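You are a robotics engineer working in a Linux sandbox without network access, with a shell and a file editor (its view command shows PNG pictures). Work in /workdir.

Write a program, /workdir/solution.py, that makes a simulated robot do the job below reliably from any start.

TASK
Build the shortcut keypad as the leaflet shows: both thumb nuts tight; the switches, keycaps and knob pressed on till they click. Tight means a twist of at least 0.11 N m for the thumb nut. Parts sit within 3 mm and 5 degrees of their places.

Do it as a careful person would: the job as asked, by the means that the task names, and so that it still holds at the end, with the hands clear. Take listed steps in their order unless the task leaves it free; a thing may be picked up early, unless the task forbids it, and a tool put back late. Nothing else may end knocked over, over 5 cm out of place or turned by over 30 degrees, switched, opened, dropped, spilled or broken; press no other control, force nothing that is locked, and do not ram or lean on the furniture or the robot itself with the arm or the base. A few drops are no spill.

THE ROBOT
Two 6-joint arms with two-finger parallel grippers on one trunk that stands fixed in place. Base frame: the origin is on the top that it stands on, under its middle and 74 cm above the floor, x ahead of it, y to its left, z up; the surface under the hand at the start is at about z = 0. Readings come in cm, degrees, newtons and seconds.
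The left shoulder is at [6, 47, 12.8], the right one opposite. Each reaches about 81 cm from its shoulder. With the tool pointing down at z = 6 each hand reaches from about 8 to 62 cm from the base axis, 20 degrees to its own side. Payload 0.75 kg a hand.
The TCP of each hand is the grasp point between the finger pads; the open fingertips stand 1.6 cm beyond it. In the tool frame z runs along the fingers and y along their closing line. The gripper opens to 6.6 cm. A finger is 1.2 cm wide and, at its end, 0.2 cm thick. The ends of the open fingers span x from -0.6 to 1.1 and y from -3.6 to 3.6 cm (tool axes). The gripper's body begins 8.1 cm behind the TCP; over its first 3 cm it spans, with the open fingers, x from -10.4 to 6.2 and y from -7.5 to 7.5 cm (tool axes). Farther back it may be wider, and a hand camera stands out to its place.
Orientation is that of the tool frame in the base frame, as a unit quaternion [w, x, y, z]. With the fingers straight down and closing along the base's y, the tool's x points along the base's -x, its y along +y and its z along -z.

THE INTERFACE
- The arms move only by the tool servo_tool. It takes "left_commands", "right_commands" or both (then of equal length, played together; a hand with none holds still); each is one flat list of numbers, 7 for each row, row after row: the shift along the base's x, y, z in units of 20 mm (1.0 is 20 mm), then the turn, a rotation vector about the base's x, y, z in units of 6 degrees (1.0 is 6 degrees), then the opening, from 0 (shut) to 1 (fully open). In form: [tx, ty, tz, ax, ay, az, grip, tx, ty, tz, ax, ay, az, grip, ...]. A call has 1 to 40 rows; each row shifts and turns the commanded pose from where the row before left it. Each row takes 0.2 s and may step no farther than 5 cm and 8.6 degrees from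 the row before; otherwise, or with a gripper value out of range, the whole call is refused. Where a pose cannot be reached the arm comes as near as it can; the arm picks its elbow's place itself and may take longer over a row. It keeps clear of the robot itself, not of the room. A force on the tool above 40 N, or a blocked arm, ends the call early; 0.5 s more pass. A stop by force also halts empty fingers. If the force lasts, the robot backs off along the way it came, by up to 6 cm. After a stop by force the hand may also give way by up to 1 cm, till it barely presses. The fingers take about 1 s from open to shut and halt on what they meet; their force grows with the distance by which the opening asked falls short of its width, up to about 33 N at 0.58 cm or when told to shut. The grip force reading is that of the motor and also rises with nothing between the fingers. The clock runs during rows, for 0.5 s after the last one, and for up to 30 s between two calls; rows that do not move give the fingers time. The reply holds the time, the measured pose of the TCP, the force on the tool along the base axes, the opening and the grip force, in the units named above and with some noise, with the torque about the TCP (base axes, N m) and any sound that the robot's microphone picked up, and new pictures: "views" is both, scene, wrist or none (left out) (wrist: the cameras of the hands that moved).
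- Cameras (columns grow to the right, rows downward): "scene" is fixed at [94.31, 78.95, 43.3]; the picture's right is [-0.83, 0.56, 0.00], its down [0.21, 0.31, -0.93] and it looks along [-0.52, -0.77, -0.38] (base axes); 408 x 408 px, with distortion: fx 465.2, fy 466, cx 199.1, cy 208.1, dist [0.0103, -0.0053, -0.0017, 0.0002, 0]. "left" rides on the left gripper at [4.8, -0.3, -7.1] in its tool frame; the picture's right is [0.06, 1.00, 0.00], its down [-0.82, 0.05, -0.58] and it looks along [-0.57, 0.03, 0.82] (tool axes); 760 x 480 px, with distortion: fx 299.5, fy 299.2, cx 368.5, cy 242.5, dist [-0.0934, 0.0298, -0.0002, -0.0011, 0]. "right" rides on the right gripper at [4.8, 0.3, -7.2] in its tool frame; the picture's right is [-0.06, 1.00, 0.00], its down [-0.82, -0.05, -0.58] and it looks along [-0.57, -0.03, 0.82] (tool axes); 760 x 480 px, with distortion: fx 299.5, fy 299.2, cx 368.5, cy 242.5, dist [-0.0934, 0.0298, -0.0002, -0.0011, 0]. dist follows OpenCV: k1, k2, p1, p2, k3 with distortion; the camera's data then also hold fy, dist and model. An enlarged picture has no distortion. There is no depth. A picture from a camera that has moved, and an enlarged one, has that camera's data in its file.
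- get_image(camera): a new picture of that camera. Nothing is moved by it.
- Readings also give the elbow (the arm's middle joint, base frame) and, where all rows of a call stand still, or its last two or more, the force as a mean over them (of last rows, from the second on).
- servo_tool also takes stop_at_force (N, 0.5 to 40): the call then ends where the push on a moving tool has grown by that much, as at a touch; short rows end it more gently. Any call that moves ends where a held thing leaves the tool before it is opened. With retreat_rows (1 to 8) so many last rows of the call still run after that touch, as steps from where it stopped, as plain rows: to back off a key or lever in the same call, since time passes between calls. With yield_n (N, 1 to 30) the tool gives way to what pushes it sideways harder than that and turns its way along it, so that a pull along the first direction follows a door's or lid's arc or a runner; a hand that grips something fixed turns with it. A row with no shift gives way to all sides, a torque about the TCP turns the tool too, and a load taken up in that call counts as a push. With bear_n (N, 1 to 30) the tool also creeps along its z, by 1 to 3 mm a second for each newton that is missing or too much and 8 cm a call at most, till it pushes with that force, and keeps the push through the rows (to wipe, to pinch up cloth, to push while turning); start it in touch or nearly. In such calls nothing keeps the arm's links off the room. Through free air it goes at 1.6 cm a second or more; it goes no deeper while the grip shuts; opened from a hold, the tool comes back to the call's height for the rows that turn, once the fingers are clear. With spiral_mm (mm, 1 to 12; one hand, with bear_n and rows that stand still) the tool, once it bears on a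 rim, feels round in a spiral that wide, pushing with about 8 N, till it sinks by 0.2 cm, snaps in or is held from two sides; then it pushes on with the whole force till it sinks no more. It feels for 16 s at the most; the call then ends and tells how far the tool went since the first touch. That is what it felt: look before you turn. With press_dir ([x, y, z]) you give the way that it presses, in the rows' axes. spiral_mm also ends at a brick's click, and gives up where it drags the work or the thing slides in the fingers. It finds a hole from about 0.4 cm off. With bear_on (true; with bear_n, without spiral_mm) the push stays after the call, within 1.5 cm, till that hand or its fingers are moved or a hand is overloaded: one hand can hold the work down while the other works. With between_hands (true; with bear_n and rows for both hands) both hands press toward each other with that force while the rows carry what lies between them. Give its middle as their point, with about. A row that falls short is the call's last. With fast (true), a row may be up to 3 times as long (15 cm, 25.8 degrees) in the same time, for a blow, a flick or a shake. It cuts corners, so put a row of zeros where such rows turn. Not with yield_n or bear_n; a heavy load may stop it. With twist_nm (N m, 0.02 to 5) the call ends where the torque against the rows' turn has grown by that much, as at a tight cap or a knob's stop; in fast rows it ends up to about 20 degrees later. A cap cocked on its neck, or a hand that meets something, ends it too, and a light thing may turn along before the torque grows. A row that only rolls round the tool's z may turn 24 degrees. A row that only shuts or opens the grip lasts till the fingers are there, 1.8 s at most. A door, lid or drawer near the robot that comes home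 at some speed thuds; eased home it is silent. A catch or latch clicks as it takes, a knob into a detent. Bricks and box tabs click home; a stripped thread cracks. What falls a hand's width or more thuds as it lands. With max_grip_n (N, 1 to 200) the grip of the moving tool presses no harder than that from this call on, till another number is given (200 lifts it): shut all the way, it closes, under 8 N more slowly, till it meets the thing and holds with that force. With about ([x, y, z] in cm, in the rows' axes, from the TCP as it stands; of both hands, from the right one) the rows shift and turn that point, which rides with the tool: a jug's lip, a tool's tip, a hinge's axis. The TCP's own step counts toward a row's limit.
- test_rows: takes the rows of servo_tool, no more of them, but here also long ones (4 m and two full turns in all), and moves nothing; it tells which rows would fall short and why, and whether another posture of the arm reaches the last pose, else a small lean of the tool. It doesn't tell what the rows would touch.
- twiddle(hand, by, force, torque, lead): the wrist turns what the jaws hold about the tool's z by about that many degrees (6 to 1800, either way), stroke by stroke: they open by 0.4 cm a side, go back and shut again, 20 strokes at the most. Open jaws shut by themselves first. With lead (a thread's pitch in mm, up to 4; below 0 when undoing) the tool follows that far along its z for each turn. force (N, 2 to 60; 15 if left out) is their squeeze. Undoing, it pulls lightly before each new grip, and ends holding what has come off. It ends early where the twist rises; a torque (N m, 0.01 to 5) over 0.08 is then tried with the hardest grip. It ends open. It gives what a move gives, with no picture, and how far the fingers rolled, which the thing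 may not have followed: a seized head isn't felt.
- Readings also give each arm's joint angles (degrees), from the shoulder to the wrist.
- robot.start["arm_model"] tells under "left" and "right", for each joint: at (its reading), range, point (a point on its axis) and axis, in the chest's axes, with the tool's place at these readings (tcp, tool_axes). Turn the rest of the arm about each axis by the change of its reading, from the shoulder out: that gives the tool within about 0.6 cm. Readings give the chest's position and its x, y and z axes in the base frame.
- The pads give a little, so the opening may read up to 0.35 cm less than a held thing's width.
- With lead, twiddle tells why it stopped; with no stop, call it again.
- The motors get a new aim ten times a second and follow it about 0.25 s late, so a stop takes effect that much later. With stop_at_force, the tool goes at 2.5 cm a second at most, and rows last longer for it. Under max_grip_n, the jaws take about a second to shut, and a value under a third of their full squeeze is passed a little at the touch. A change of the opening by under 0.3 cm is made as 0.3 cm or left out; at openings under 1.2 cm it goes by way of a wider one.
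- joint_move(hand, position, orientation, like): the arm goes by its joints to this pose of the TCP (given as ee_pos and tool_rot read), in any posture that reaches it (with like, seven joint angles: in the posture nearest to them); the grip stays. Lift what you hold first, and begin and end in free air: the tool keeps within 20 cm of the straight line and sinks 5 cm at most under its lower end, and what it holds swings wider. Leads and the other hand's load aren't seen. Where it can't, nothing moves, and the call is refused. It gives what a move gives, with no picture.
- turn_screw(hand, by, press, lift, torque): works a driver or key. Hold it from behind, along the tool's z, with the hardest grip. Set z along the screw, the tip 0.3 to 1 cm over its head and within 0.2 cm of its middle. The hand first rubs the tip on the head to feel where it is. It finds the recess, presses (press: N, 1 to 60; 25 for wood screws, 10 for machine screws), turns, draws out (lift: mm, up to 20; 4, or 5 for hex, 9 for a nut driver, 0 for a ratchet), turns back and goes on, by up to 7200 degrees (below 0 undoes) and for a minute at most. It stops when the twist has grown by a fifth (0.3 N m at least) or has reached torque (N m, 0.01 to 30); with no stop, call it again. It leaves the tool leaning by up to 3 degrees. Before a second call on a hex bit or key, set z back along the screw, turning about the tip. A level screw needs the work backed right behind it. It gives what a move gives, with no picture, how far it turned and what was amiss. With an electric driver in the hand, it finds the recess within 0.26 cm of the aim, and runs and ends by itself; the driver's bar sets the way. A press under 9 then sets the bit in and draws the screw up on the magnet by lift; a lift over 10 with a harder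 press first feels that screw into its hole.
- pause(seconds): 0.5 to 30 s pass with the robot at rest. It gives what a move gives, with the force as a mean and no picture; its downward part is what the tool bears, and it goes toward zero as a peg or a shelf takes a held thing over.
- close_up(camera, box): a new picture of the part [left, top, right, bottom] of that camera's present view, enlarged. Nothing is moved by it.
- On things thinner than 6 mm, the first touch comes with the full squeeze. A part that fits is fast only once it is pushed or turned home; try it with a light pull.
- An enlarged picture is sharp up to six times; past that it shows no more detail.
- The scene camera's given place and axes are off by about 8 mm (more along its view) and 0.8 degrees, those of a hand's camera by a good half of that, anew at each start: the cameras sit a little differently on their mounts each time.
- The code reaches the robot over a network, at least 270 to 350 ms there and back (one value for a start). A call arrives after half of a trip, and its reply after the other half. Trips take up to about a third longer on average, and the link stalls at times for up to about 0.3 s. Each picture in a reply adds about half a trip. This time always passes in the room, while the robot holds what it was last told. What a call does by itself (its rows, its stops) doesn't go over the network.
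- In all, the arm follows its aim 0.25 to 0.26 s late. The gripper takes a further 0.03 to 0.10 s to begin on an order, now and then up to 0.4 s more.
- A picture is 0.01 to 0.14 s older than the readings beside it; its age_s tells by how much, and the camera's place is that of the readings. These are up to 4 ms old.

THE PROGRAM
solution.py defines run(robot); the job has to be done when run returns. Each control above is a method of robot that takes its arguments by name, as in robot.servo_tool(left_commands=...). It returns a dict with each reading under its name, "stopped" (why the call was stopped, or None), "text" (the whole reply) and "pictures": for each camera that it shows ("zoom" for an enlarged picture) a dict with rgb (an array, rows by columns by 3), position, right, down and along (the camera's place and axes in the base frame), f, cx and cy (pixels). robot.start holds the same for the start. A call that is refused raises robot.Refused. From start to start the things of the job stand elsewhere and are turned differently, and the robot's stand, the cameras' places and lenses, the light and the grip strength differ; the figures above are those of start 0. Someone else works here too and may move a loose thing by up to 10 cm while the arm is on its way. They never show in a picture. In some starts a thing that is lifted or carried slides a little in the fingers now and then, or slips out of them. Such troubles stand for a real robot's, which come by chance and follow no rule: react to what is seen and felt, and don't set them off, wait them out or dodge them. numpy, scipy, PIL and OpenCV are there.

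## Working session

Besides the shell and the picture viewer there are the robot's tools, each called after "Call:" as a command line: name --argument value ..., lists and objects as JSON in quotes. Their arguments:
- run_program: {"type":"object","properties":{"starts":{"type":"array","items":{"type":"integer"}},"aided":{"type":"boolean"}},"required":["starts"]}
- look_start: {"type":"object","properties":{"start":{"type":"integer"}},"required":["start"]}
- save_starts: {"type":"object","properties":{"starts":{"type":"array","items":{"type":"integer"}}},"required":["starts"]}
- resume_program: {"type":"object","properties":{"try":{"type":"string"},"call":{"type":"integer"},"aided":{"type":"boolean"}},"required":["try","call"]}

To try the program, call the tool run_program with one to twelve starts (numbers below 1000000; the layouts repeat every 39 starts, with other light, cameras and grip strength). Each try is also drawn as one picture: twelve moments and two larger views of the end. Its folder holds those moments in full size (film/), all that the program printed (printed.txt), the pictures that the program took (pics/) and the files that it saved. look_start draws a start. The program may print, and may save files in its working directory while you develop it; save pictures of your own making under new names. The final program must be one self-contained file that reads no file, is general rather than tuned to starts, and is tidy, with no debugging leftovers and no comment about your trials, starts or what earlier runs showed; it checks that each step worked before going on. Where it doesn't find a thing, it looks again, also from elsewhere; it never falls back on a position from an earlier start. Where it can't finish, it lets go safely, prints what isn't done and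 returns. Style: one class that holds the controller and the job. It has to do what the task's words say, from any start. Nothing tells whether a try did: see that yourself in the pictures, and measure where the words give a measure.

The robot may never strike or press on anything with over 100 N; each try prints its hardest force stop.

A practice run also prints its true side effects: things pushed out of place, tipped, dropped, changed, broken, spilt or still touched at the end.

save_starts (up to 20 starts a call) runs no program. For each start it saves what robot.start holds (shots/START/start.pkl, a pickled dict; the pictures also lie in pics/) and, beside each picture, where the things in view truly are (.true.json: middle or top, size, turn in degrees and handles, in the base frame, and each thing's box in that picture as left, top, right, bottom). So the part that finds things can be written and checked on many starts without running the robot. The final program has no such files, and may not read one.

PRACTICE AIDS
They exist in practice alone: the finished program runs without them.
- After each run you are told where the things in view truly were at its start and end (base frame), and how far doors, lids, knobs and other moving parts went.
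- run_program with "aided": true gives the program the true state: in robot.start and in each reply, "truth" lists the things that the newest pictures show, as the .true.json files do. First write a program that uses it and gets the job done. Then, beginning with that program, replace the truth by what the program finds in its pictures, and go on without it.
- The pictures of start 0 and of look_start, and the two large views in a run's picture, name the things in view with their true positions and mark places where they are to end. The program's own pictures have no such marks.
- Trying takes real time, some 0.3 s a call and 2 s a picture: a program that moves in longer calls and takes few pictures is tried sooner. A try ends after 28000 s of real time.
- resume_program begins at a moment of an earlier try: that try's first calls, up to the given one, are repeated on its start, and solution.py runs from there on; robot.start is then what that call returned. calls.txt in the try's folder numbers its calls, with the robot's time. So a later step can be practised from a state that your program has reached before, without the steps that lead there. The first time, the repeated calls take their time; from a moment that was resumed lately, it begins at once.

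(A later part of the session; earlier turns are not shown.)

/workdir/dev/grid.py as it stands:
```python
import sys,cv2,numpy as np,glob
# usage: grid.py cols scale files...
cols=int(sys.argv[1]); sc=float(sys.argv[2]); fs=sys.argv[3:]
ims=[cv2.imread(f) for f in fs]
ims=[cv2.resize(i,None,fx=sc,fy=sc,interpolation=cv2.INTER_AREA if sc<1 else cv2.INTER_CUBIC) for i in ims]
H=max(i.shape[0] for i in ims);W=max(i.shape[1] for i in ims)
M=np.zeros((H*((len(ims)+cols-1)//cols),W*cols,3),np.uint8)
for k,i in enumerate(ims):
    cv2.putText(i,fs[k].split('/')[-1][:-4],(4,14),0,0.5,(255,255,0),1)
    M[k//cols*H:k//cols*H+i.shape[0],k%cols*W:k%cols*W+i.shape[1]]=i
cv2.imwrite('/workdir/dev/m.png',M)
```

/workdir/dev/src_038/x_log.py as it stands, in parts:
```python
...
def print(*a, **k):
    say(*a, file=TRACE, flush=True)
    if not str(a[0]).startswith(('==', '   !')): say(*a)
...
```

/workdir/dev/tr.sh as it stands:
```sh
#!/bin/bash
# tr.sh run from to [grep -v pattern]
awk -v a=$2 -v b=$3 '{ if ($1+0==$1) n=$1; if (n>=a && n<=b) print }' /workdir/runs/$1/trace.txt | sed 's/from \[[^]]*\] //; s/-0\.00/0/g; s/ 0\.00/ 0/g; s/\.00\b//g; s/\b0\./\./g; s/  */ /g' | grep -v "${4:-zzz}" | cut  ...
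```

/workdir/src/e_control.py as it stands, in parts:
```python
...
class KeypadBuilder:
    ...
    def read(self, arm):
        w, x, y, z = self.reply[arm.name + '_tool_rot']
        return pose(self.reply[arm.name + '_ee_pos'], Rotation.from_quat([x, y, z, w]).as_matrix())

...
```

View /workdir/dev/m.png

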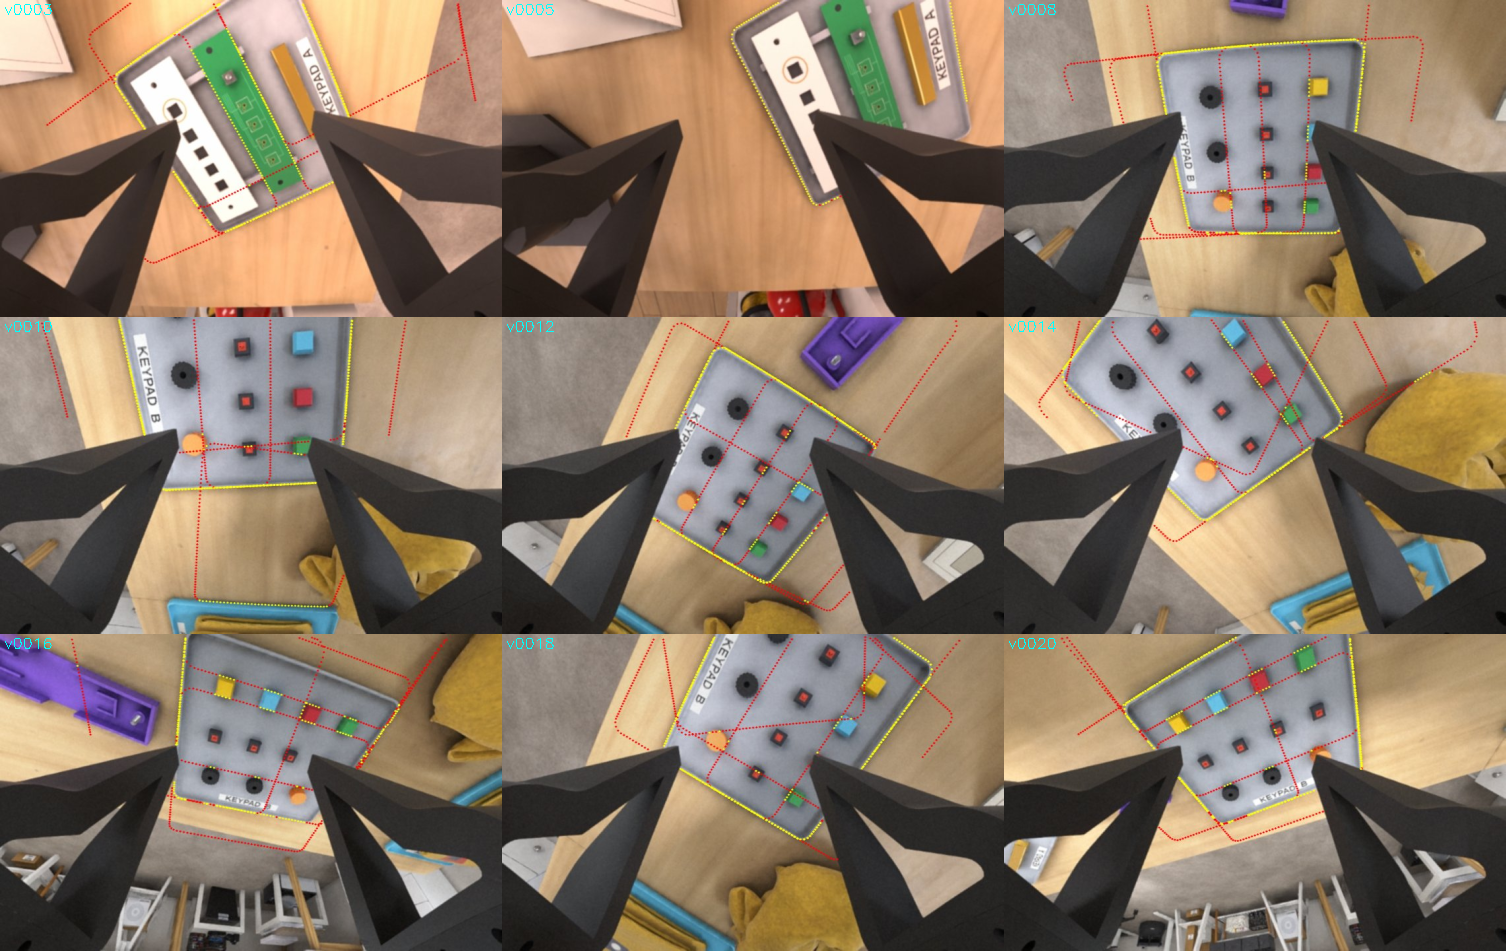

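```bash
cd /workdir; cat > dev/sb.sh <<'E'
#!/bin/bash
# sb.sh run pattern nth before after
f=/workdir/runs/$1/trace.txt; n=$(grep -n "$2" $f | sed -n "${3}p" | cut -d: -f1)
sed -n $((n-$4)),$((n+${5:-0}))p $f | grep -v "${X:-level \[\|@\|choose_grasp}" | sed 's/from \[[^]]*\] //; s/-0\.00/0/g; s/ 0\.00/ 0/g; s/\.00\b//g; s/\b0\./\./g; s/  */ /g' | cut -c1-${W:-175}
E
chmod +x dev/sb.sh; dev/sb.sh 040_start131 "force on the tool" 2 26 8; echo; dev/sb.sh 040_start131 "knob is not where" 1 40 3
```

```text
 456 897.9 > mv l [50.45 26.65 7.60 0 0 85.99] err [-.08 0 .05 .09 .15 .21] F [-9.0, 3.4, -1.6] sp 8.2
 457 897.9 . fit tray [50.91 23.84 -.27 .15 -.40 86.19] share .70 n 54 
 457 897.9 . fit switch [50.27 26.35 .43 .05 -.01 85.98] share 1 n 55 
 458 897.9 . fit switch [50.23 26.37 .47 .18 .12 86.10] share .83 n 294 
 459 901.7 > mv l [50.25 26.70 4.62 0 0 86.10] err [.06 -.05 .01 0 -.02 -.23] F [5.9, -2.3, .4] sp 9.2
 460 901.7 . fit switch [50.30 26.36 .48 .01 .02 85.99] share .90 n 66 
 461 901.7 . fit switch [50.29 26.38 .50 .61 .04 86.27] share .82 n 285 
 462 905.0 > mv l [50.31 26.71 2.65 0 0 86.27] err [.03 -.07 -.07 -.18 -.18 .08] F [1.6, -1.5, 3.5] sp 9.6
 462 905.0 > st l [50.31 26.71 2.65 0 0 86.27] True F [1.6, -1.5, 3.5] sp 9.6
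 463 906.4 clasp switch 1.46 F [3.8, -2.6, 7.1]
 464 908.8 > mv l [50.31 26.71 7.15 0 0 86.27] err [-.05 .01 -.49 -.06 .55 .01] F [-1.2, -1.1, -2.5] sp 8.5 load z 4.68
 465 908.8 . held switch True share .69 n 193 moved [.02 .01 -.01 -.02 .16 .17] at [50.21 26.41 4.67 -.21 .57 86.37] 
 466 914.5 > mv l [23.62 30.87 7.99 -.01 -.15 -2.62] err [.16 -.02 .51 -.79 -.89 .17] F [.9, .6, -.6] sp 2.3 load z 6.51
 467 914.5 . held switch True share .74 n 57 moved [-.01 -.01 0 .02 0 0] at [23.49 30.84 6.51 -.76 -.90 -2.36] 
 467 914.5 . fit case+plate+jaws [28.64 30.93 -.05 .48 -.09 -2.43] share .98 n 160 
 468 917.5 > mv l [23.55 31.07 5.34 -.04 -.15 -2.52] err [-.08 -.02 -.07 -.18 .07 -.24] F [.1, -1.9, -2.7] sp 2.6 load z 3.28
 469 917.5 . held switch True share .62 n 56 moved [-.01 0 0 0 0 0] at [23.14 31.06 3.28 -.17 .07 -2.68] 
 469 917.5 . fit case+plate+jaws [28.64 30.96 .01 .05 -.24 -2.13] share .97 n 185 
 469 917.5 lower_on left [-5.40 0 0 0 0 0]
 473 926.2 > st l [23.55 31.14 4.64 -.04 -.15 -2.22] True (-.7 .5 -.7 .4) (.5 -.3 .4 -.4) (.6 -.5 1.2 .0) (.2 -.2 -.5 .0) F [1.5, -1.0, -2.0] sp 2.7
 474 928.2 > mv l [23.55 31.14 3.79 -.04 -.15 -2.22] err [.06 .01 .14 -.13 -.15 .02] F [-1.8, .7, 15.1] sp 2.7 load z 1.94
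 475 930.2 > mv l [23.55 31.14 3.51 -.04 -.15 -2.22] err [.06 .01 .40 -.13 -.26 .02] F [-4.0, 4.1, 30.4] sp 2.7 load z 1.92
 ! 476 servo_tool 931.9 stopped in row 5 (left hand): the force on the tool passed its limit at 43 N (the readings are from after the stop); the commanded pose is now the meas
Setback with the key switch: the left hand was stopped (stopped in row 5 (left hand): the force on the tool passed its limit at 43 N (the readings are from after the stop); th
 476 931.9 recover
 476 931.9 set_down left [50.29 26.38 .50 0 0 86.27]
 477 938.3 > mv l [50.31 26.71 3.19 .15 -.04 86.18] err [.09 -.07 .13 .67 -.38 -.16] F [-2.7, 1.1, -.4] sp 9.5 load z 1.32
 478 940.3 > st l [50.31 26.71 2.99 .15 -.04 86.18] True (-1.1 -.7 -.8 -.2) F [1.0, .8, 1.5] sp 9.5
 479 942.3 > mv l [50.31 26.71 2.34 .15 -.04 86.18] err [-.02 -.09 .14 .19 -.20 -.16] F [.9, -1.1, 8.4] sp 9.6 load z .48
 479 942.3 release left 4
 481 946.2 > mv l [50.27 26.59 6.37 .25 -.32 86.03] err [-.10 .08 -.65 .44 .71 .01] F [3.7, -.6, -1.5] sp 8.8
 482 948.6 > mv l [50.17 26.67 10 .70 .39 86.04] err [.06 .04 -.07 .08 -.08 -.16] F [6.2, -2.5, .5] sp 7.5

 736 1441.1 . fit case+plate+jaws [28.81 30.61 -.10 -.27 -.30 -2.36] share 1 n 144 
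 737 1444.5 > mv l [33.46 30.45 6.34 .55 -.32 177.67] err [-.05 .01 -.07 -.07 0 -.21] F [-3.0, -.1, -2.1] sp 5.0 load z 4.43
 738 1444.5 . held knob True share .76 n 121 moved [0 0 0 .01 0 0] at [33.79 30.45 4.43 -.07 0 -2.57] 
 739 1444.5 . fit case+plate+jaws [28.78 30.66 .01 -.02 .01 -2.17] share 1 n 153 
 739 1444.5 lower_on left [5.08 0 0 0 0 0]
 740 1447.7 > st l [33.48 30.48 5.64 .54 -.32 177.85] True (-.3 -.2 -.9 .3) F [1.9, -.2, -.9] sp 5.1
 741 1449.7 > mv l [33.48 30.48 4.84 .54 -.32 177.85] err [.05 -.02 .35 .06 -.25 .17] F [-2.6, -.5, 15.0] sp 5.1 load z 3.36
 742 1451.7 > mv l [33.48 30.48 6.24 .54 -.32 177.85] err [.05 -.09 .04 .17 -.38 .40] F [.0, .4, -.8] sp 5.1 load z 4.45
 743 1451.7 . held knob True share .73 n 117 moved [-.03 0 0 .01 0 0] at [33.89 30.39 4.44 .18 -.37 -1.77] 
 744 1451.7 . fit case+plate+jaws [28.80 30.66 .02 -.01 .02 -2.04] share 1 n 151 
 744 1451.7 is_centred left [5.08 0 0 0 0 0] 3.53 -> False
 745 1454.9 > st l [33.53 30.48 5.64 .53 -.33 177.99] True (-.0 -.5 .4 .3) F [.3, -.3, -.7] sp 5.1
 746 1456.9 > mv l [33.53 30.48 4.84 .53 -.33 177.99] err [.05 -.07 .30 .18 -.39 .27] F [.2, .8, 15.1] sp 5.1 load z 3.31
 747 1458.9 > mv l [33.53 30.48 6.24 .53 -.33 177.99] err [-.01 -.05 -.02 .08 -.15 -.30] F [1.9, -.7, .5] sp 5.1 load z 4.38
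 748 1458.9 . held knob True share .68 n 108 moved [-.02 0 0 .01 .01 0] at [33.86 30.43 4.38 .09 -.14 -2.34] 
 749 1458.9 . fit case+plate+jaws [28.80 30.66 -.01 -.01 -.01 -2.16] share 1 n 151 
 749 1458.9 is_centred left [5.08 0 0 0 0 0] 3.53 -> False
 752 1466.2 > st l [33.66 30.53 5.64 .52 -.34 177.87] True (-.5 .1 -.2 -.3) (-.2 .5 -.3 .0) (-.4 -.2 -.5 -.1) F [1.0, -1.8, .3] sp 5.0
 753 1468.2 > mv l [33.66 30.53 4.84 .52 -.34 177.87] err [.06 .03 .30 -.13 -.33 -.08] F [-.6, -.5, 14.6] sp 5.0 load z 3.30
 754 1470.3 > mv l [33.66 30.53 6.24 .52 -.34 177.87] err [.08 .01 .08 -.01 -.22 -.19] F [1.0, -1.2, -1.0] sp 5.0 load z 4.48
 755 1470.3 . held knob True share .61 n 97 moved [-.03 0 -.01 .01 .02 0] at [34.05 30.53 4.47 0 -.20 -2.35] 
 756 1470.3 . fit case+plate+jaws [28.85 30.70 0 -.02 -.04 -2.24] share 1 n 148 
 756 1470.3 is_centred left [5.08 0 0 0 0 0] 3.53 -> False
 759 1477.5 > st l [33.50 30.45 5.65 .51 -.36 177.79] True (-.3 -.7 .3 -.2) (-1.1 -.0 -.6 .0) (.1 .2 -.0 .0) F [-2.6, 2.5, -2.2] sp 5.1
 760 1479.5 > mv l [33.50 30.45 4.85 .51 -.36 177.79] err [.13 0 .25 -.11 -.40 0] F [1.0, 2.8, 13.1] sp 5.1 load z 3.25
 761 1479.5 . held knob True share .65 n 102 moved [-.01 0 -.01 .01 .02 0] at [33.85 30.43 3.12 -.08 .17 -2.24] 
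 762 1479.5 . fit case+plate+jaws [28.81 30.70 -.01 -.02 .02 -2.07] share 1 n 147 
 762 1479.5 is_centred left [5.08 0 0 0 0 0] 3.28 -> True
 763 1482.7 > mv l [33.54 30.47 4.27 .49 -.92 177.96] err [.29 -.01 .55 -.44 -.86 -.19] F [.6, 3.4, 19.5] sp 5.2 load z 2.86
 764 1484.7 > mv l [33.34 30.47 3.97 .49 -.92 177.96] err [.42 .01 .63 -.33 -.98 .04] F [2.5, 1.6, 21.4] sp 5.2 load z 2.64
 765 1485.9 release left 2.50
 767 1489.5 > mv l [33.79 30.43 7.13 .04 -2.02 178.12] err [-.06 .02 .01 -.01 -.23 -.12] F [-1.4, .6, -1.3] sp 5.2
 768 1489.5 . fit knob [34.15 30.45 2.62 0 .01 -2.03] share .61 n 17 
 769 1489.5 . fit knob [34.22 30.45 2.98 .03 -.05 -2.03] share .50 n 83 
Setback with the knob: the knob is not where it was expected.
 769 1489.5 recover
 770 1492.8 > mv l [33.73 30.45 10 .03 -2.25 178] err [-.11 .06 0 -.01 -.23 0] F [-1.9, 1.6, -2.3] sp 5.2
 770 1492.8 bring_case 3
```

```bash
cd /workdir; W=150 dev/tr.sh 040_start131 770 795 '> mv\|level \[\|@\|choose_gr\|share \.[0-3]' | head -44; cd dev; python3 grid.py 3 .66 $(ls ../runs/040_start131/v07{38,61,68,69,7[0-9],8[0-2]}.jpg 2>/dev/null | head -9)
```

```text
 770 1492.8 bring_case 3
 770 1492.8 press_on knob 5.08
 770 1492.8 find_part left knob
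 773 1504.1 . fit knob [33.67 30.81 .20 0 0 86.01] share 0 n 0 
 773 1504.1 spot_part view knob [34.02 30.46 .20] 22 -> None
 773 1504.1 . fit knob [33.89 30.48 2.32 .01 -.02 86.01] share 1 n 26 
 773 1504.1 spot_part view knob [34.02 30.46 2.30] 15 -> [33.89 30.48 2.30 0 0 86.01]
 776 1516.3 . fit case+plate+jaws [28.77 30.62 .02 -.02 .01 -2.31] share 1 n 170 
 776 1516.3 . fit knob [33.69 30.45 2.36 .01 -.02 86.01] share .96 n 27 
 776 1516.3 spot_part view knob [33.89 30.48 2.30] 2.50 -> [33.67 30.45 2.30 0 0 86.01]
 777 1516.3 . fit knob [33.76 30.43 2.51 .02 -.33 86.01] share .98 n 162 
 777 1516.3 study left knob [33.89 30.48 2.30 0 0 86.01] [0 0 0] -> (knob,[33.76 30.43 2.51 0 0 86.01])
 777 1516.3 pick left knob [33.76 30.43 2.51 0 0 176.01] [.33 0 1.95 0 0 0]
 779 1520.4 . fit case+plate+jaws [28.78 30.62 .01 -.01 -.01 -2.41] share 1 n 160 
 779 1520.4 . fit knob [34.13 30.47 2.54 -.01 0 176.01] share .61 n 17 
 780 1520.4 . fit knob [34.15 30.43 2.73 .14 -.04 176.01] share .47 n 77 
Setback with the knob: the knob is not where it was expected.
 780 1520.4 recover
 781 1523.6 bring_case 3
 781 1523.6 press_on knob 5.08
 781 1523.6 find_part left knob
 784 1535.1 . fit knob [33.76 30.78 .20 0 0 86.01] share 0 n 0 
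 784 1535.1 . fit knob [32.44 45.21 .21 0 0 86.01] share .43 n 12 
 784 1535.1 spot_part view knob [33.76 30.43 .20] 22 -> None
 784 1535.1 . fit knob [33.87 30.49 2.30 .04 .01 86.01] share 1 n 26 
 784 1535.1 spot_part view knob [33.76 30.43 2.30] 15 -> [33.87 30.49 2.30 0 0 86.01]
 787 1547.2 . fit case+plate+jaws [28.78 30.64 .01 -.01 -.05 -2.35] share 1 n 169 
 787 1547.2 . fit knob [33.70 30.47 2.37 0 -.01 86.01] share .96 n 27 
 787 1547.2 spot_part view knob [33.87 30.49 2.30] 2.50 -> [33.68 30.47 2.30 0 0 86.01]
 788 1547.2 . fit knob [33.77 30.45 2.54 .12 -.32 86.01] share .98 n 162 
 788 1547.2 study left knob [33.87 30.49 2.30 0 0 86.01] [0 0 0] -> (knob,[33.77 30.45 2.54 0 0 86.01])
 788 1547.2 pick left knob [33.77 30.45 2.54 0 0 176.01] [.33 0 1.95 0 0 0]
 790 1551.2 . fit case+plate+jaws [28.74 30.62 -.01 0 .05 -2.44] share 1 n 163 
 790 1551.2 . fit knob [34.12 30.44 2.57 0 0 176.01] share .61 n 17 
 791 1551.2 . fit knob [34.14 30.40 2.76 .06 -.03 176.01] share .49 n 79 
Setback with the knob: the knob is not where it was expected.
 791 1551.2 recover
 792 1554.4 bring_case 3
 792 1554.4 press_on knob 5.08
 792 1554.4 find_part left knob
 795 1565.8 . fit knob [33.77 30.80 .20 0 0 86.01] share 0 n 0 
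 795 1565.8 . fit knob [32.41 45.21 .21 0 0 86.01] share .43 n 12 
 795 1565.8 spot_part view knob [33.77 30.45 .20] 22 -> None
 795 1565.8 . fit knob [33.87 30.46 2.31 .03 .01 86.01] share 1 n 26 
```

View /workdir/dev/m.png

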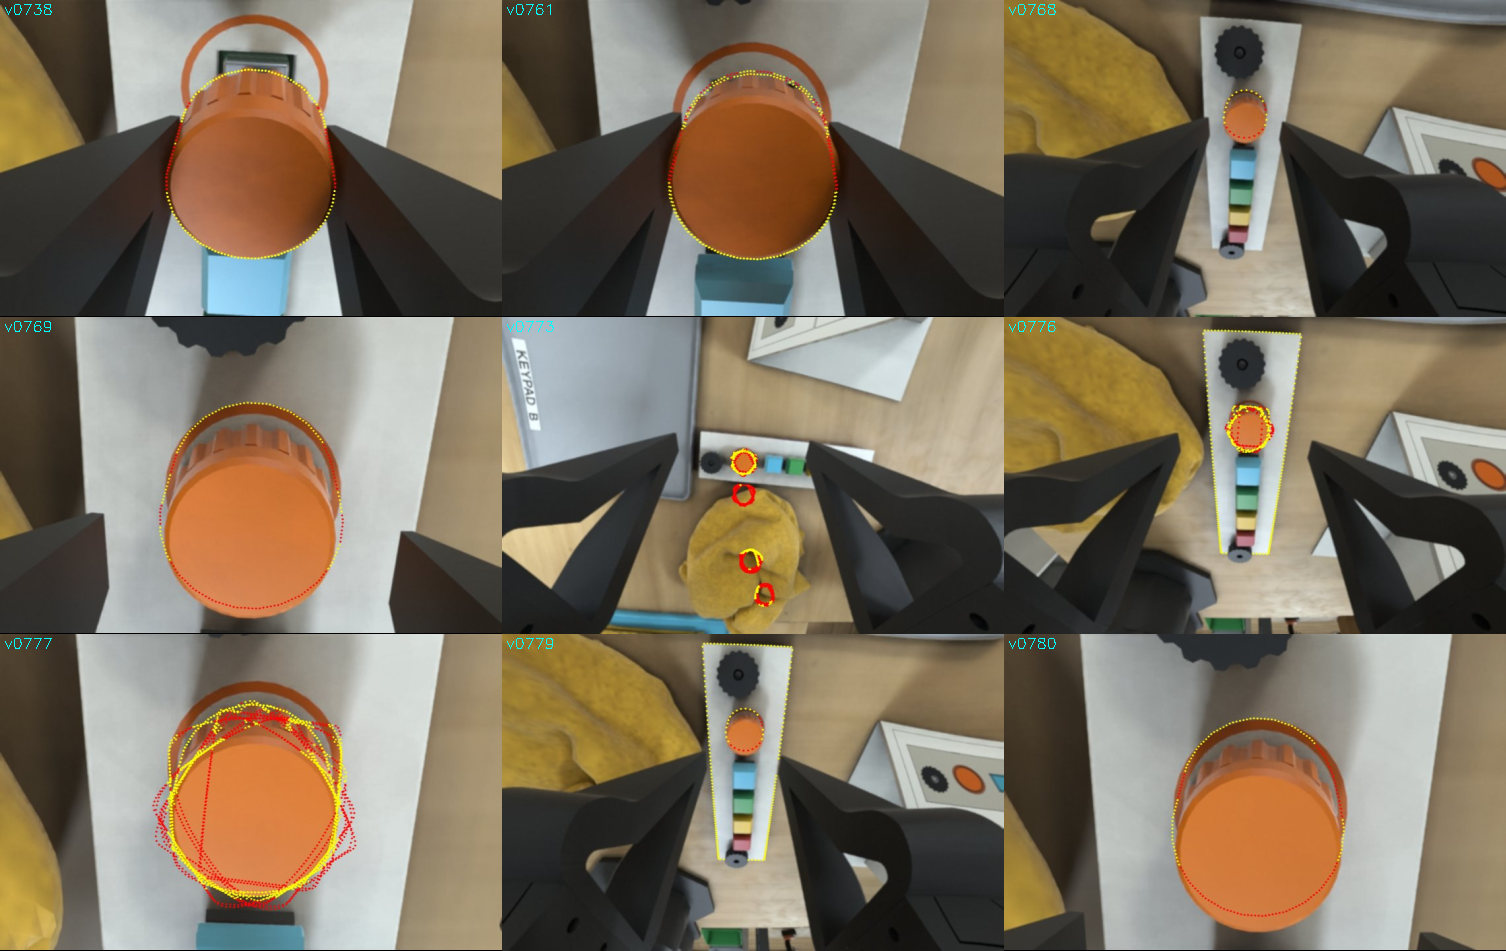

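```bash
cd /workdir; dev/sb.sh 040_start138 "green keycap is not where" 1 12 0; X='level \[\|@\|choose_gr\|> mv\|share 0\.[0-3]' dev/sb.sh 040_start138 "green keycap is not where" 2 40 0 | tail -14; dev/sb.sh 040_start138 "askew" 1 10 0; X='level \[\|@\|choose_gr\|> mv\|share 0\.[0-3]' dev/sb.sh 040_start138 "press_on blue" 1 30 0
```

```text
 633 1233.8 . held green True share .93 n 63 moved [0 0 0 .01 -.01 .02] at [31.93 .07 4.62 -.18 -.14 88.54] 
 633 1233.8 . fit case+plate+jaws [31.85 .79 .02 .08 .04 88.53] share 1 n 81 
 633 1233.8 lower_on left [-.60 0 0 0 0 0]
 636 1241.0 > st l [31.81 -.10 5.56 -.24 -.09 -91.59] True (-.9 .7 -.8 .0) (-.5 .3 .7 .2) (-.1 -.0 -.9 -.0) F [-2.5, 3.8, -2.3] sp 4.2
 637 1243.1 > mv l [31.81 -.10 4.71 -.24 -.09 -91.59] err [.03 -.04 .20 -.34 .07 .01] F [2.1, -7.3, 14.0] sp 4.2 load z 3.05
 638 1245.2 > mv l [31.81 -.10 4.54 -.24 -.09 -91.59] err [.04 -.04 .37 -.34 .07 .01] F [2.6, -3.7, 12.0] sp 4.1 load z 3.05
 639 1247.2 > mv l [31.79 -.07 4.24 -.24 -.09 -91.59] err [.06 -.07 .66 -.66 -.09 .18] F [3.0, -4.8, 17.7] sp 3.9 load z 3.04
 640 1248.5 release left 2.50
 642 1252.3 > mv l [31.87 -.18 7.44 -.90 -.18 -91.41] err [0 .01 -.38 .41 .08 -.01] F [-3.3, 6.4, -3.7] sp 3.9
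 643 1252.3 . fit green [31.84 .12 3.05 -.12 -.06 88.46] share .64 n 55 
 644 1252.3 . fit green [31.85 .12 3.05 -.36 -.04 88.49] share .48 n 211 
Setback with the green keycap: the green keycap is not where it was expected.
 662 1289.0 . held green True share .53 n 41 moved [-.01 -.01 0 .01 0 -.03] at [31.88 .20 5.98 .24 .09 88.43] 
 662 1289.0 . fit case+plate+jaws [31.83 .79 0 -.03 .03 88.63] share .98 n 87 
 664 1291.9 . held green True share .50 n 40 moved [.01 0 0 0 0 0] at [31.83 .23 4.16 .20 .31 88.91] 
 664 1291.9 . fit case+plate+jaws [31.87 .80 0 -.01 .02 88.62] share .99 n 83 
 664 1291.9 lower_on left [-.60 0 0 0 0 0]
 668 1300.9 > st l [31.94 .65 5.47 -.98 0 88.62] True (-.2 .4 -.2 -.2) (.4 -.3 1.3 -.0) (.4 -.6 .9 -.0) (-.0 -.1 .7 .1) F [6.3, -10.6, .9] sp 4.9
 672 1308.4 release left 2.50
 675 1312.2 . fit green [31.92 -.32 2.80 .05 -.05 88.07] share .78 n 34 
 676 1312.2 . fit green [31.93 -.23 2.62 -.05 -.44 87.54] share .50 n 125 
 676 1312.2 press_with_tips left green [31.93 -.23 2.62 -.05 -.44 87.54] [.33 0 1.85 0 0 0]
 679 1319.4 > st l [31.94 .10 6.55 0 0 88.62] True (.4 2.0 .9 -.0) (.1 -.0 .5 .1) F [3.6, -7.5, 1.8] sp 4.0
 695 1355.3 . fit green [31.99 -.36 2.91 .12 .07 88.07] share .77 n 33 
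 696 1355.3 . fit green [31.99 -.33 2.62 .06 .23 86.34] share .47 n 102 
Setback with the green keycap: the green keycap is not where it was expected.
 863 1703.9 . fit case+plate+jaws [32.20 .36 -.05 .07 -.01 89.19] share .99 n 121 
 863 1703.9 . fit green [32.09 -.55 2.41 .06 -.07 88.06] share .85 n 35 
 864 1703.9 . fit green [32.08 -.53 2.39 -.03 -.40 88.72] share .52 n 112 
 865 1707.5 > mv l [32.08 -.20 4.24 0 0 88.72] err [-.01 .08 -.15 -.14 -.10 .18] F [-.1, .2, 2.4] sp 4.2
 866 1709.7 > st l [32.08 -.20 4.24 0 0 88.72] True (.1 -.1 -.8 .2) F [4.3, -8.5, 1.0] sp 4.2
 867 1711.1 clasp green 1.75 F [6.8, -11.6, 1.4]
 868 1713.7 > mv l [32.08 -.20 8.74 0 0 88.72] err [.02 .02 -.10 .10 -.02 .17] F [1.6, -2.4, -.7] sp 3.1 load z 6.98
 869 1713.7 . held green False share .19 n 69 moved [.09 .01 .01 -.04 0 .15] at [32.09 -.54 6.98 .16 0 88.72] 
 869 1713.7 . held green False share .29 n 81 moved [.25 .01 .02 -.05 .19 .40] at [32.09 -.54 6.98 .16 0 88.72] 
Setback with the green keycap: the green keycap sits askew in the fingers.
 938 1857.1 . held green True share .92 n 59 moved [0 0 0 -.01 -.01 .01] at [32.26 -.21 4.29 .01 -.13 89.29] 
 938 1857.1 . fit case+plate+jaws [32.24 .30 -.03 -.01 0 89.36] share .99 n 81 
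 938 1857.1 lower_on left [-.60 0 0 0 0 0]
 940 1861.9 > st l [32.22 -.63 5.65 .85 -.13 -90.88] True (-.8 1.5 -.4 -.1) (-.1 .4 -.5 .2) F [-.9, 1.3, -1.8] sp 3.2
 944 1869.5 release left 2.50
 947 1873.3 . fit green [32.27 -.48 3.08 -.14 -.02 89.11] share .60 n 52 
 948 1873.3 . fit green [32.28 -.48 3.06 -.31 -.27 89.23] share .53 n 216 
 948 1873.3 press_with_tips left green [32.28 -.48 3.06 -.31 -.27 89.23] [-.33 0 1.85 0 0 180]
 951 1880.6 > st l [32.28 -.81 6.55 0 0 -90.64] True (-.6 -.8 1.2 .0) (-.4 -.6 .4 .0) F [4.7, -10.8, 2.0] sp 3.1
 ! 957 servo_tool 1894.1 None {'heard': 'snap'}
 961 1900.2 . fit case+plate+jaws [32.35 .14 .04 .07 .01 89.58] share 1 n 120 
 962 1900.2 . fit green [32.39 -.66 2.50 1.67 -1.08 89.64] share .60 n 128 
 962 1900.2 is_seated left green [-.60 0 0 0 0 0] 2.98 -> True
== state 962 before blue 12 t 1900.2
 962 1900.2 bring_case 3
 962 1900.2 press_on blue 1.80
```

```bash
cd /workdir; W=150 dev/tr.sh 040_start138 679 696 'level \[\|@\|choose_gr' | head -24; cd dev; python3 grid.py 3 .66 $(ls ../runs/040_start138/v0{643,644,65[3-9],66[0-4],675,676,696}.jpg 2>/dev/null | tail -12)
```

```text
 679 1319.4 > st l [31.94 .10 6.55 0 0 88.62] True (.4 2.0 .9 -.0) (.1 -.0 .5 .1) F [3.6, -7.5, 1.8] sp 4.0
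 680 1321.7 > mv l [31.94 .10 5.45 0 0 88.62] err [.01 -.09 .72 -.60 -.20 .14] F [-4.4, 9.4, 10.2] sp 4.3
 681 1323.8 > mv l [31.93 .17 5.20 0 0 88.62] err [.04 -.17 .96 -.69 -.28 -.02] F [-1.6, 1.5, 14.0] sp 4.4
 682 1326.1 > mv l [31.90 .24 4.95 0 0 88.62] err [.07 -.23 1.20 -1.26 -.52 .07] F [2.6, -6.3, 17.8] sp 4.5
 683 1328.5 > mv l [31.88 .31 4.70 0 0 88.62] err [.09 -.29 1.46 -1.66 -.76 .32] F [-3.2, 3.9, 15.0] sp 4.3
 684 1330.7 > mv l [31.86 .37 4.45 0 0 88.62] err [.13 -.36 1.70 -1.83 -.92 .16] F [-.3, -1.7, 21.2] sp 4.1
 685 1333.2 > mv l [31.82 .43 4.20 0 0 88.62] err [.16 -.41 1.95 -2.07 -1 .08] F [-.9, -.3, 20.0] sp 3.9
 686 1335.7 > mv l [31.79 .49 3.95 0 0 88.62] err [.21 -.47 2.20 -2.40 -1.15 .33] F [-3.5, 4.5, 20.2] sp 3.7
 687 1338.1 > mv l [31.75 .55 3.70 0 0 88.62] err [.25 -.54 2.45 -2.40 -1.15 0] F [-2.7, 4.3, 23.5] sp 3.4
 688 1340.6 > mv l [31.70 .62 3.45 0 0 88.62] err [.30 -.62 2.69 -2.73 -1.48 .25] F [2.5, -4.3, 28.1] sp 3.2
 689 1343.2 > mv l [31.66 .69 3.20 0 0 88.62] err [.35 -.70 2.94 -2.97 -1.55 .25] F [-.2, -1.8, 30.3] sp 3.0
 690 1345.9 > mv l [31.61 .77 2.95 0 0 88.62] err [.40 -.78 3.19 -3.22 -1.79 .26] F [-4.2, 6.1, 26.8] sp 2.7
 691 1348.6 > mv l [31.55 .85 2.70 0 0 88.62] err [.47 -.85 3.44 -3.79 -1.87 .18] F [-5.0, 7.5, 26.7] sp 2.5
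 692 1351.3 > mv l [31.50 .92 2.45 0 0 88.62] err [.52 -.92 3.68 -4.03 -2.11 .11] F [2.0, -5.2, 35.5] sp 2.2
 693 1353.6 > mv l [31.94 .10 7.75 0 0 88.62] err [-.02 0 .06 -.04 -.13 -.03] F [-.6, 1.9, -1.1] sp 3.7
 695 1355.3 . fit green [31.99 -.36 2.91 .12 .07 88.07] share .77 n 33 
 696 1355.3 . fit green [31.99 -.33 2.62 .06 .23 86.34] share .47 n 102 
Setback with the green keycap: the green keycap is not where it was expected.
 696 1355.3 recover
```

View /workdir/dev/m.png

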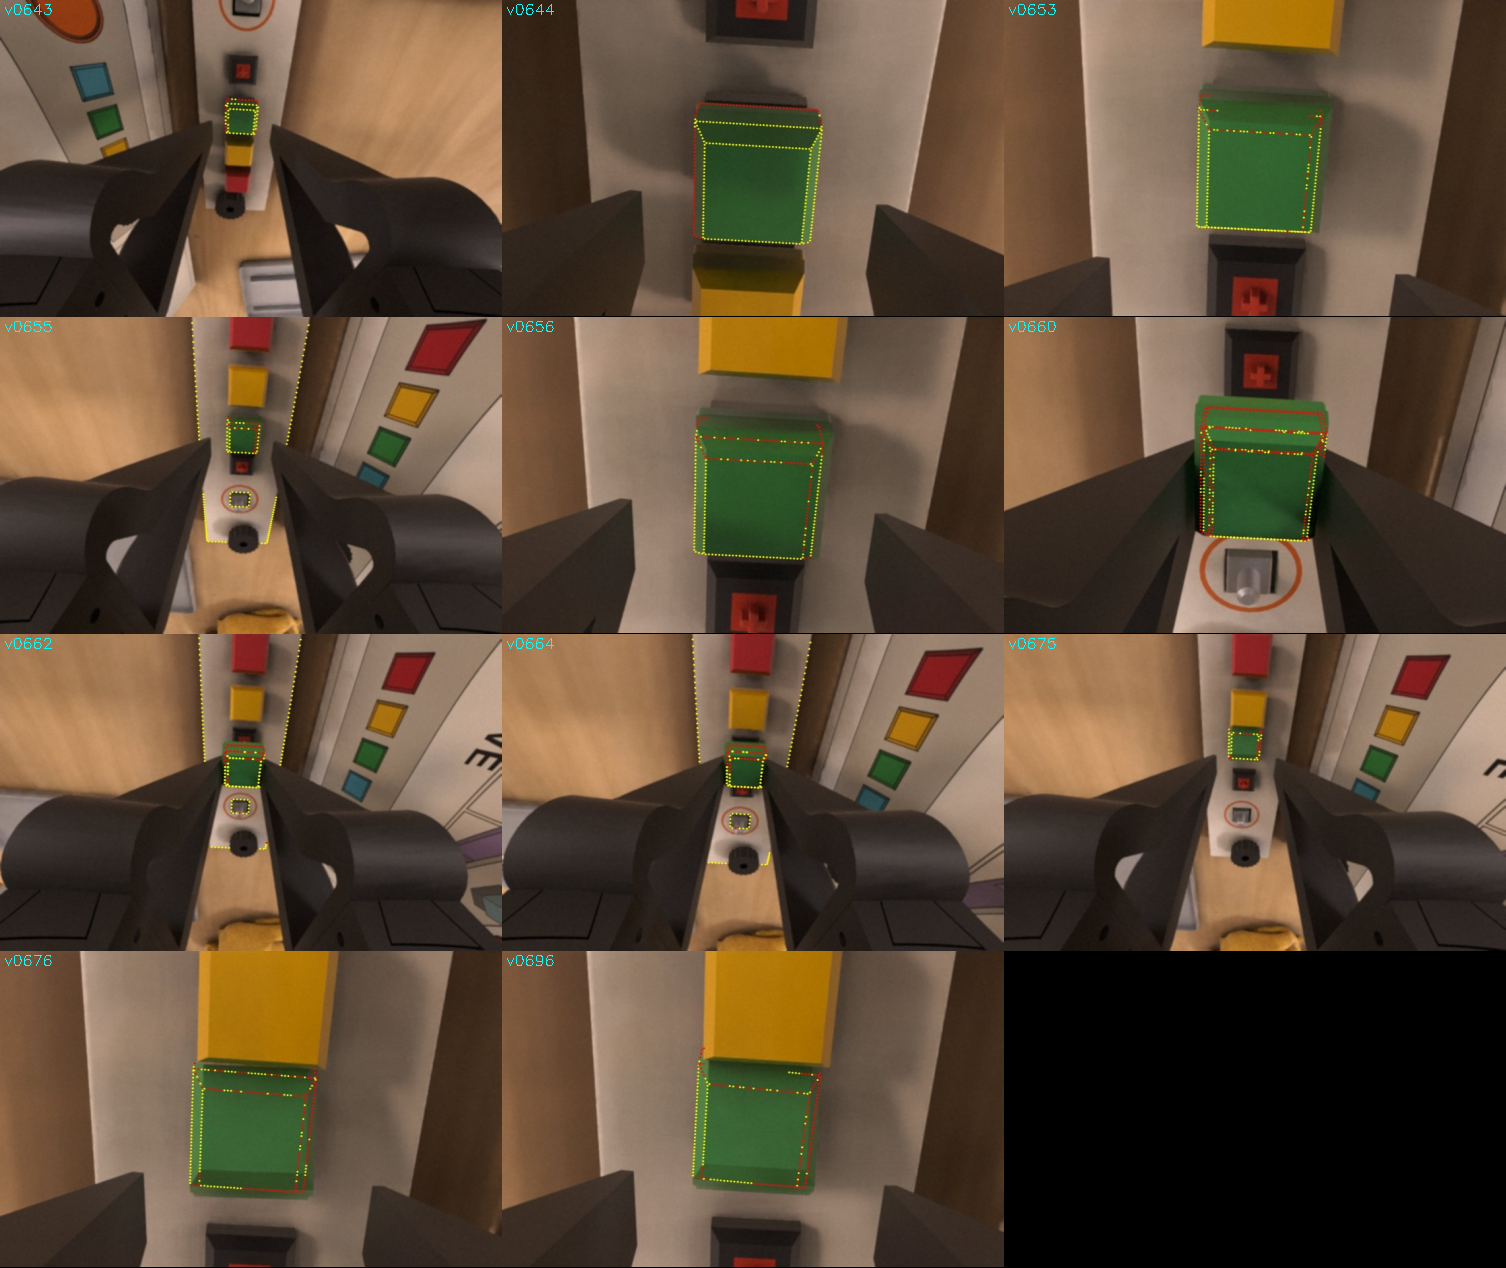

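```bash
cd /workdir/dev; cat > t81.py <<'E'
import re,glob,collections,numpy as np
G=collections.defaultdict(list)
for p in sorted(glob.glob('/workdir/runs/03[3678]_*/trace.txt')+glob.glob('/workdir/runs/04*/trace.txt')):
    run=p.split('/')[3]; T=open(p).read().split('\n'); bad=False; ctx=None
    for i,l in enumerate(T):
        if l.startswith('== state'): bad=False
        if l.startswith(('Setback','DROP')): bad=True
        if ' pick ' in l: ctx='pick'
        if ' find_part ' in l: ctx=None
        if ' release ' in l: ctx='seat'
        m=re.search(r'\. (fit|held) (red|green|blue|yellow|knob|switch|nut) .*share (\S+) n (\d+)',l)
        if m and ctx and not bad:
            s,n=float(m[3]),int(m[4]); zoom=n/max(s,.05)>(95 if m[2] in('nut','knob') else 135)
            G[(m[2],'held' if m[1]=='held' else ctx,zoom)].append((s,run,int(l.split()[0])))
for k in sorted(G):
    a=np.array([x[0] for x in G[k]]); print(k,len(a),np.percentile(a,[0,2,10,50]).round(2),[(r[:3]+r[9:],n) for s,r,n in sorted(G[k])[:3]] if k[2] else '')
import pickle; pickle.dump(dict(G),open('shares.pkl','wb'))
E
python3 t81.py
```

```text
('blue', 'held', False) 95 [0.86 0.88 0.93 0.97] 
('blue', 'held', True) 49 [0.42 0.6  0.63 0.65] [('03637', 705), ('03699', 684), ('03328', 672)]
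('blue', 'pick', False) 98 [0. 1. 1. 1.] 
('blue', 'pick', True) 97 [0.74 0.74 0.93 0.98] [('03333', 641), ('03637', 701), ('03651', 662)]
('blue', 'seat', False) 29 [0.91 0.93 0.97 1.  ] 
('blue', 'seat', True) 75 [0.6  0.68 0.8  0.96] [('040137', 764), ('03766', 673), ('03699', 707)]
('green', 'held', False) 102 [0.53 0.69 0.86 0.97] 
('green', 'held', True) 50 [0.58 0.6  0.64 0.66] [('03328', 648), ('040132', 634), ('03744', 637)]
('green', 'pick', False) 100 [0.8  0.81 0.89 0.97] 
('green', 'pick', True) 100 [0.52 0.6  0.68 0.83] [('040130', 629), ('03697', 690), ('03329', 618)]
('green', 'seat', False) 32 [0.64 0.69 0.8  0.94] 
('green', 'seat', True) 78 [0.   0.56 0.71 0.78] [('03689', 656), ('040138', 644), ('03746', 735)]
('knob', 'held', True) 240 [0.61 0.68 0.72 0.79] [('040131', 755), ('03330', 717), ('03330', 701)]
('knob', 'pick', False) 101 [0.   0.92 0.96 1.  ] 
('knob', 'pick', True) 100 [0.88 0.89 0.9  0.93] [('03333', 668), ('03635', 781), ('040130', 694)]
('knob', 'seat', False) 31 [0.61 0.61 0.69 0.87] 
('knob', 'seat', True) 68 [0.5  0.62 0.8  0.87] [('040131', 769), ('03860', 873), ('03333', 692)]
('nut', 'held', True) 506 [0.76 0.91 0.95 1.  ] [('040138', 279), ('040136', 378), ('03697', 313)]
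('nut', 'pick', False) 260 [0.   0.13 0.85 1.  ] 
('nut', 'pick', True) 254 [0.71 0.75 0.87 1.  ] [('03782', 279), ('040140', 288), ('03697', 309)]
('nut', 'seat', True) 192 [0.07 0.82 0.92 0.99] [('03753', 177), ('03741', 417), ('03759', 255)]
('red', 'held', False) 95 [0.48 0.68 0.74 0.87] 
('red', 'held', True) 52 [0.42 0.49 0.53 0.67] [('03699', 566), ('03742', 675), ('03862', 681)]
('red', 'pick', False) 104 [0.63 0.67 0.8  0.97] 
('red', 'pick', True) 105 [0.   0.68 0.75 0.97] [('040132', 539), ('03651', 569), ('03686', 564)]
('red', 'seat', False) 29 [0.73 0.74 0.82 0.92] 
('red', 'seat', True) 74 [0.74 0.75 0.75 0.92] [('03651', 587), ('03322', 618), ('03333', 565)]
('switch', 'held', False) 487 [0.46 0.52 0.6  0.71] 
('switch', 'held', True) 206 [0.59 0.66 0.67 0.77] [('03862', 648), ('03857', 536), ('040134', 571)]
('switch', 'pick', False) 415 [0.   0.78 0.84 0.93] 
('switch', 'pick', True) 421 [0.   0.64 0.7  0.83] [('03326', 459), ('03639', 594), ('03651', 530)]
('switch', 'seat', False) 67 [0.86 0.86 0.92 0.98] 
('switch', 'seat', True) 270 [0.58 0.68 0.73 0.83] [('03759', 497), ('040140', 517), ('03329', 521)]
('yellow', 'held', False) 101 [0.68 0.83 0.89 0.97] 
('yellow', 'held', True) 51 [0.44 0.47 0.53 0.67] [('03328', 606), ('03857', 679), ('03860', 733)]
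('yellow', 'pick', False) 100 [0.88 0.92 0.97 1.  ] 
('yellow', 'pick', True) 101 [0.   0.81 0.97 0.99] [('040141', 573), ('03847', 831), ('03679', 548)]
('yellow', 'seat', False) 39 [0.84 0.85 0.87 0.97] 
('yellow', 'seat', True) 88 [0.57 0.59 0.73 0.84] [('03849', 787), ('040135', 628), ('03637', 645)]
```

```bash
cd /workdir; X='level \[\|@\|choose_gr\|share 0\.[0-3]\|is_centred' dev/sb.sh 040_start136 "switch does not go" 1 135 0 | awk 'NR<34 || NR>88' | cut -c1-165
```

```text
 543 1020.1 > mv l [36.83 10.47 2.12 -20.14 -1.16 93.14] err [.08 .04 .15 -.14 -.27 .31] F [1.5, 2.7, 9.8] sp 1.1 load z .05
 543 1020.1 release left 6
 545 1025.0 > mv l [36.86 10.45 8.30 -20.36 -1.42 93.24] err [.11 .09 .69 -.72 -.46 -.10] F [-1.7, .8, -.8] sp 5.3
 546 1025.0 . fit case+plate+jaws [38.25 9.49 .36 -.13 -.08 97.77] share .74 n 191 
 546 1025.0 press_on switch -5.40
 546 1025.0 find_part left switch
 547 1031.0 > mv l [51.59 17 16.39 -20 0 90] err [-.11 0 -.16 -.16 .16 -.03] F [-.4, 1.4, -1.6] sp 3.5
 548 1031.0 . fit tray [51.77 19.08 -.15 .34 -.26 92.91] share .99 n 162 
 548 1031.0 . fit switch [51.02 16.47 .45 .03 0 92.78] share 1 n 24 
 548 1031.0 . fit switch [50.54 26.43 .47 -.02 .01 92.85] share .95 n 32 
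 548 1031.0 . fit switch [50.78 21.46 .45 -.01 0 93.36] share 1 n 34 
 548 1031.0 . fit switch [51.27 11.46 .47 -.02 0 92.61] share 1 n 32 
 548 1031.0 spot_part view switch [51.69 18.98 .45] 22 -> [50.78 21.46 .45 0 0 93.36]
 548 1031.0 pick left switch [50.78 21.46 .45 0 0 93.36] [.33 0 2.15 0 0 0]
 549 1034.8 > mv l [50.76 21.79 7.60 0 0 93.36] err [.09 -.13 .11 -.37 -.43 .02] F [-4.1, 2.2, -1.8] sp 5.9
 550 1034.8 . fit tray [51.68 19.21 .08 -.06 -.01 93.47] share .89 n 76 
 550 1034.8 . fit switch [50.75 21.64 .47 -.03 .02 93.17] share .97 n 55 
 551 1034.8 . fit switch [50.72 21.65 .50 .40 .06 93.37] share .89 n 296 
 552 1038.4 > mv l [50.70 21.98 4.65 0 0 93.37] err [.10 .01 -.21 .01 .09 -.07] F [-2.2, .9, -2.6] sp 6.8
 553 1038.4 . fit switch [50.75 21.67 .47 .06 .03 93.37] share .85 n 72 
 554 1038.4 . fit switch [50.73 21.70 .45 .80 .23 93.31] share .77 n 282 
 555 1041.6 > mv l [50.71 22.03 2.60 0 0 93.31] err [.10 -.02 .03 -.15 -.08 .07] F [2.7, -1.4, 2.7] sp 7.2
 555 1041.6 > st l [50.71 22.03 2.60 0 0 93.31] True F [2.7, -1.4, 2.7] sp 7.2
 556 1043.2 clasp switch 1.45 F [3.4, -1.9, 6.5]
 557 1045.6 > mv l [50.71 22.03 7.10 0 0 93.31] err [.11 .03 -.08 .01 .08 -.09] F [-2.2, 1.2, -1.8] sp 6.2 load z 4.88
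 558 1045.6 . held switch True share .86 n 203 moved [.04 .01 .01 -.04 -.39 .41] at [50.82 21.78 4.89 .55 .15 93.55] 
 559 1050.4 > mv l [38.95 4.45 8.12 -.54 -.10 97.44] err [-.03 0 .21 -.32 .05 .15] F [-5.0, 7.1, -2.7] sp 3.5 load z 6.21
 560 1050.4 . held switch True share .91 n 56 moved [-.01 -.01 0 .02 -.01 0] at [38.95 4.13 6.21 -.32 .07 97.92] 
 560 1050.4 . fit case+plate+jaws [38.36 9.61 .27 1.68 -.39 97.69] share .75 n 121 
 561 1054.3 > mv l [39 4.32 5.47 -.54 -.13 97.35] err [.07 .02 -.21 .39 .07 .11] F [-.2, -.1, -1.2] sp 4.1 load z 3.14
 562 1054.3 . held switch True share .74 n 55 moved [-.01 0 0 0 0 .03] at [39.11 4.05 3.14 .39 .07 97.82] 
 562 1054.3 . fit case+plate+jaws [38.27 9.50 -.24 -1.69 -1.17 98.22] share .68 n 117 
 562 1054.3 lower_on left [-5.40 0 0 0 0 0]
 648 1214.0 > st l [39.37 3.66 4.76 -.60 .05 98.28] True (1.0 2.2 -.1 .2) (.9 .7 .8 -.1) (.2 .8 -.5 -.1) (.5 .2 .3 -.1) (.2 .2 -.4 -.1) F [-3.1, 3.4, -2.4] sp 3.5
 649 1216.0 > mv l [39.37 3.66 3.91 -.60 .05 98.28] err [.25 -.10 .66 -.57 -.57 .24] F [6.0, -8.3, 15.0] sp 3.7 load z 2.46
 650 1218.0 > mv l [39.37 3.66 5.36 -.60 .05 98.28] err [-.02 -.07 -.20 -.04 -.12 -.09] F [2.8, -5.2, -.8] sp 3.4 load z 3.05
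 651 1218.0 . held switch True share .68 n 50 moved [0 0 0 -.01 -.01 .06] at [39.35 3.34 3.05 -.03 -.13 99.43] 
 651 1218.0 . fit case+plate+jaws [38.77 8.65 .16 .16 -10.32 99.49] share .98 n 169 
 655 1226.6 > st l [39.80 3.35 4.76 -.61 .06 98.25] True (1.4 -.0 2.3 -.1) (-.1 1.1 .1 -.1) (-.2 -.7 -.1 -.1) (-.2 .4 -.1 .3) F [-2.4, 3.0, -2.0] sp 3.0
 656 1228.7 > mv l [39.80 3.35 3.91 -.61 .06 98.25] err [.11 0 .79 -.49 -.51 .10] F [2.4, -3.7, 10.9] sp 3.2 load z 2.59
 657 1230.7 > mv l [39.80 3.35 5.36 -.61 .06 98.25] err [-.07 .04 -.09 -.13 .09 -.24] F [-8.2, 9.5, -3.2] sp 2.9 load z 3.16
 658 1230.7 . held switch True share .53 n 47 moved [0 0 0 -.01 0 .05] at [39.72 3.14 3.16 -.12 .08 99.30] 
 658 1230.7 . fit case+plate+jaws [38.75 8.58 .13 .05 -10.28 99.62] share .99 n 170 
 661 1237.3 > st l [39.72 3.75 4.76 -.62 .07 98.33] True (.0 -.9 -.2 .0) (.5 -.4 -.0 .2) (.3 -.3 -.1 .0) F [1.4, -2.4, -.2] sp 3.4
 662 1239.4 > mv l [39.72 3.75 3.91 -.62 .07 98.33] err [.04 -.03 .84 -.43 -.11 .01] F [-4.4, 6.5, 9.9] sp 3.5 load z 2.64
 663 1241.4 > mv l [39.72 3.75 5.36 -.62 .07 98.33] err [-.09 -.10 -.04 .11 .18 .01] F [2.1, -3.0, .3] sp 3.2 load z 3.21
 664 1241.4 . held switch True share .56 n 48 moved [0 0 0 -.01 -.01 .06] at [39.61 3.41 3.21 .12 .17 99.69] 
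 664 1241.4 . fit case+plate+jaws [38.73 8.54 .14 .12 -10.15 99.80] share .98 n 173 
 665 1244.0 > st l [39.45 3.34 4.76 -.63 .08 98.45] True (-.0 -.2 -.8 -.1) F [8.6, -12.3, 4.5] sp 3.2
 666 1246.0 > mv l [39.45 3.34 3.91 -.63 .08 98.45] err [.16 -.06 .67 -.54 -.76 -.09] F [6.2, -8.5, 12.9] sp 3.4 load z 2.47
 667 1248.0 > mv l [39.45 3.34 5.36 -.63 .08 98.45] err [.06 .06 .03 .05 -.06 .06] F [-8.3, 10.4, -3.0] sp 3.1 load z 3.28
 668 1248.0 . held switch True share .65 n 51 moved [0 0 0 -.01 -.01 .07] at [39.50 3.15 3.28 .06 -.06 99.93] 
 668 1248.0 . fit case+plate+jaws [38.74 8.54 .14 .27 -10.24 100.26] share .97 n 170 
 671 1254.6 > st l [39.95 3.42 4.76 -.63 .08 98.85] True (1.5 1.0 .6 -.1) (1.1 .7 .7 -.1) (-.3 .4 .1 -.1) F [-.7, 1.7, -.6] sp 3.0
 672 1256.6 > mv l [39.95 3.42 3.91 -.63 .08 98.85] err [.08 -.01 .81 -.48 -.35 .40] F [-6.6, 9.0, 7.7] sp 3.1 load z 2.61
 673 1258.6 > mv l [39.95 3.42 5.36 -.63 .08 98.85] err [-.04 -.07 -.25 .28 .20 .23] F [6.6, -9.0, .3] sp 2.8 load z 3
 674 1258.6 . held switch True share .59 n 48 moved [0 0 0 0 0 .03] at [39.89 3.11 3 .28 .20 100.52] 
 674 1258.6 . fit case+plate+jaws [38.66 8.46 .20 .30 -9.59 100.56] share .98 n 174 
Setback with the key switch: the key switch does not go onto its seat.
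```

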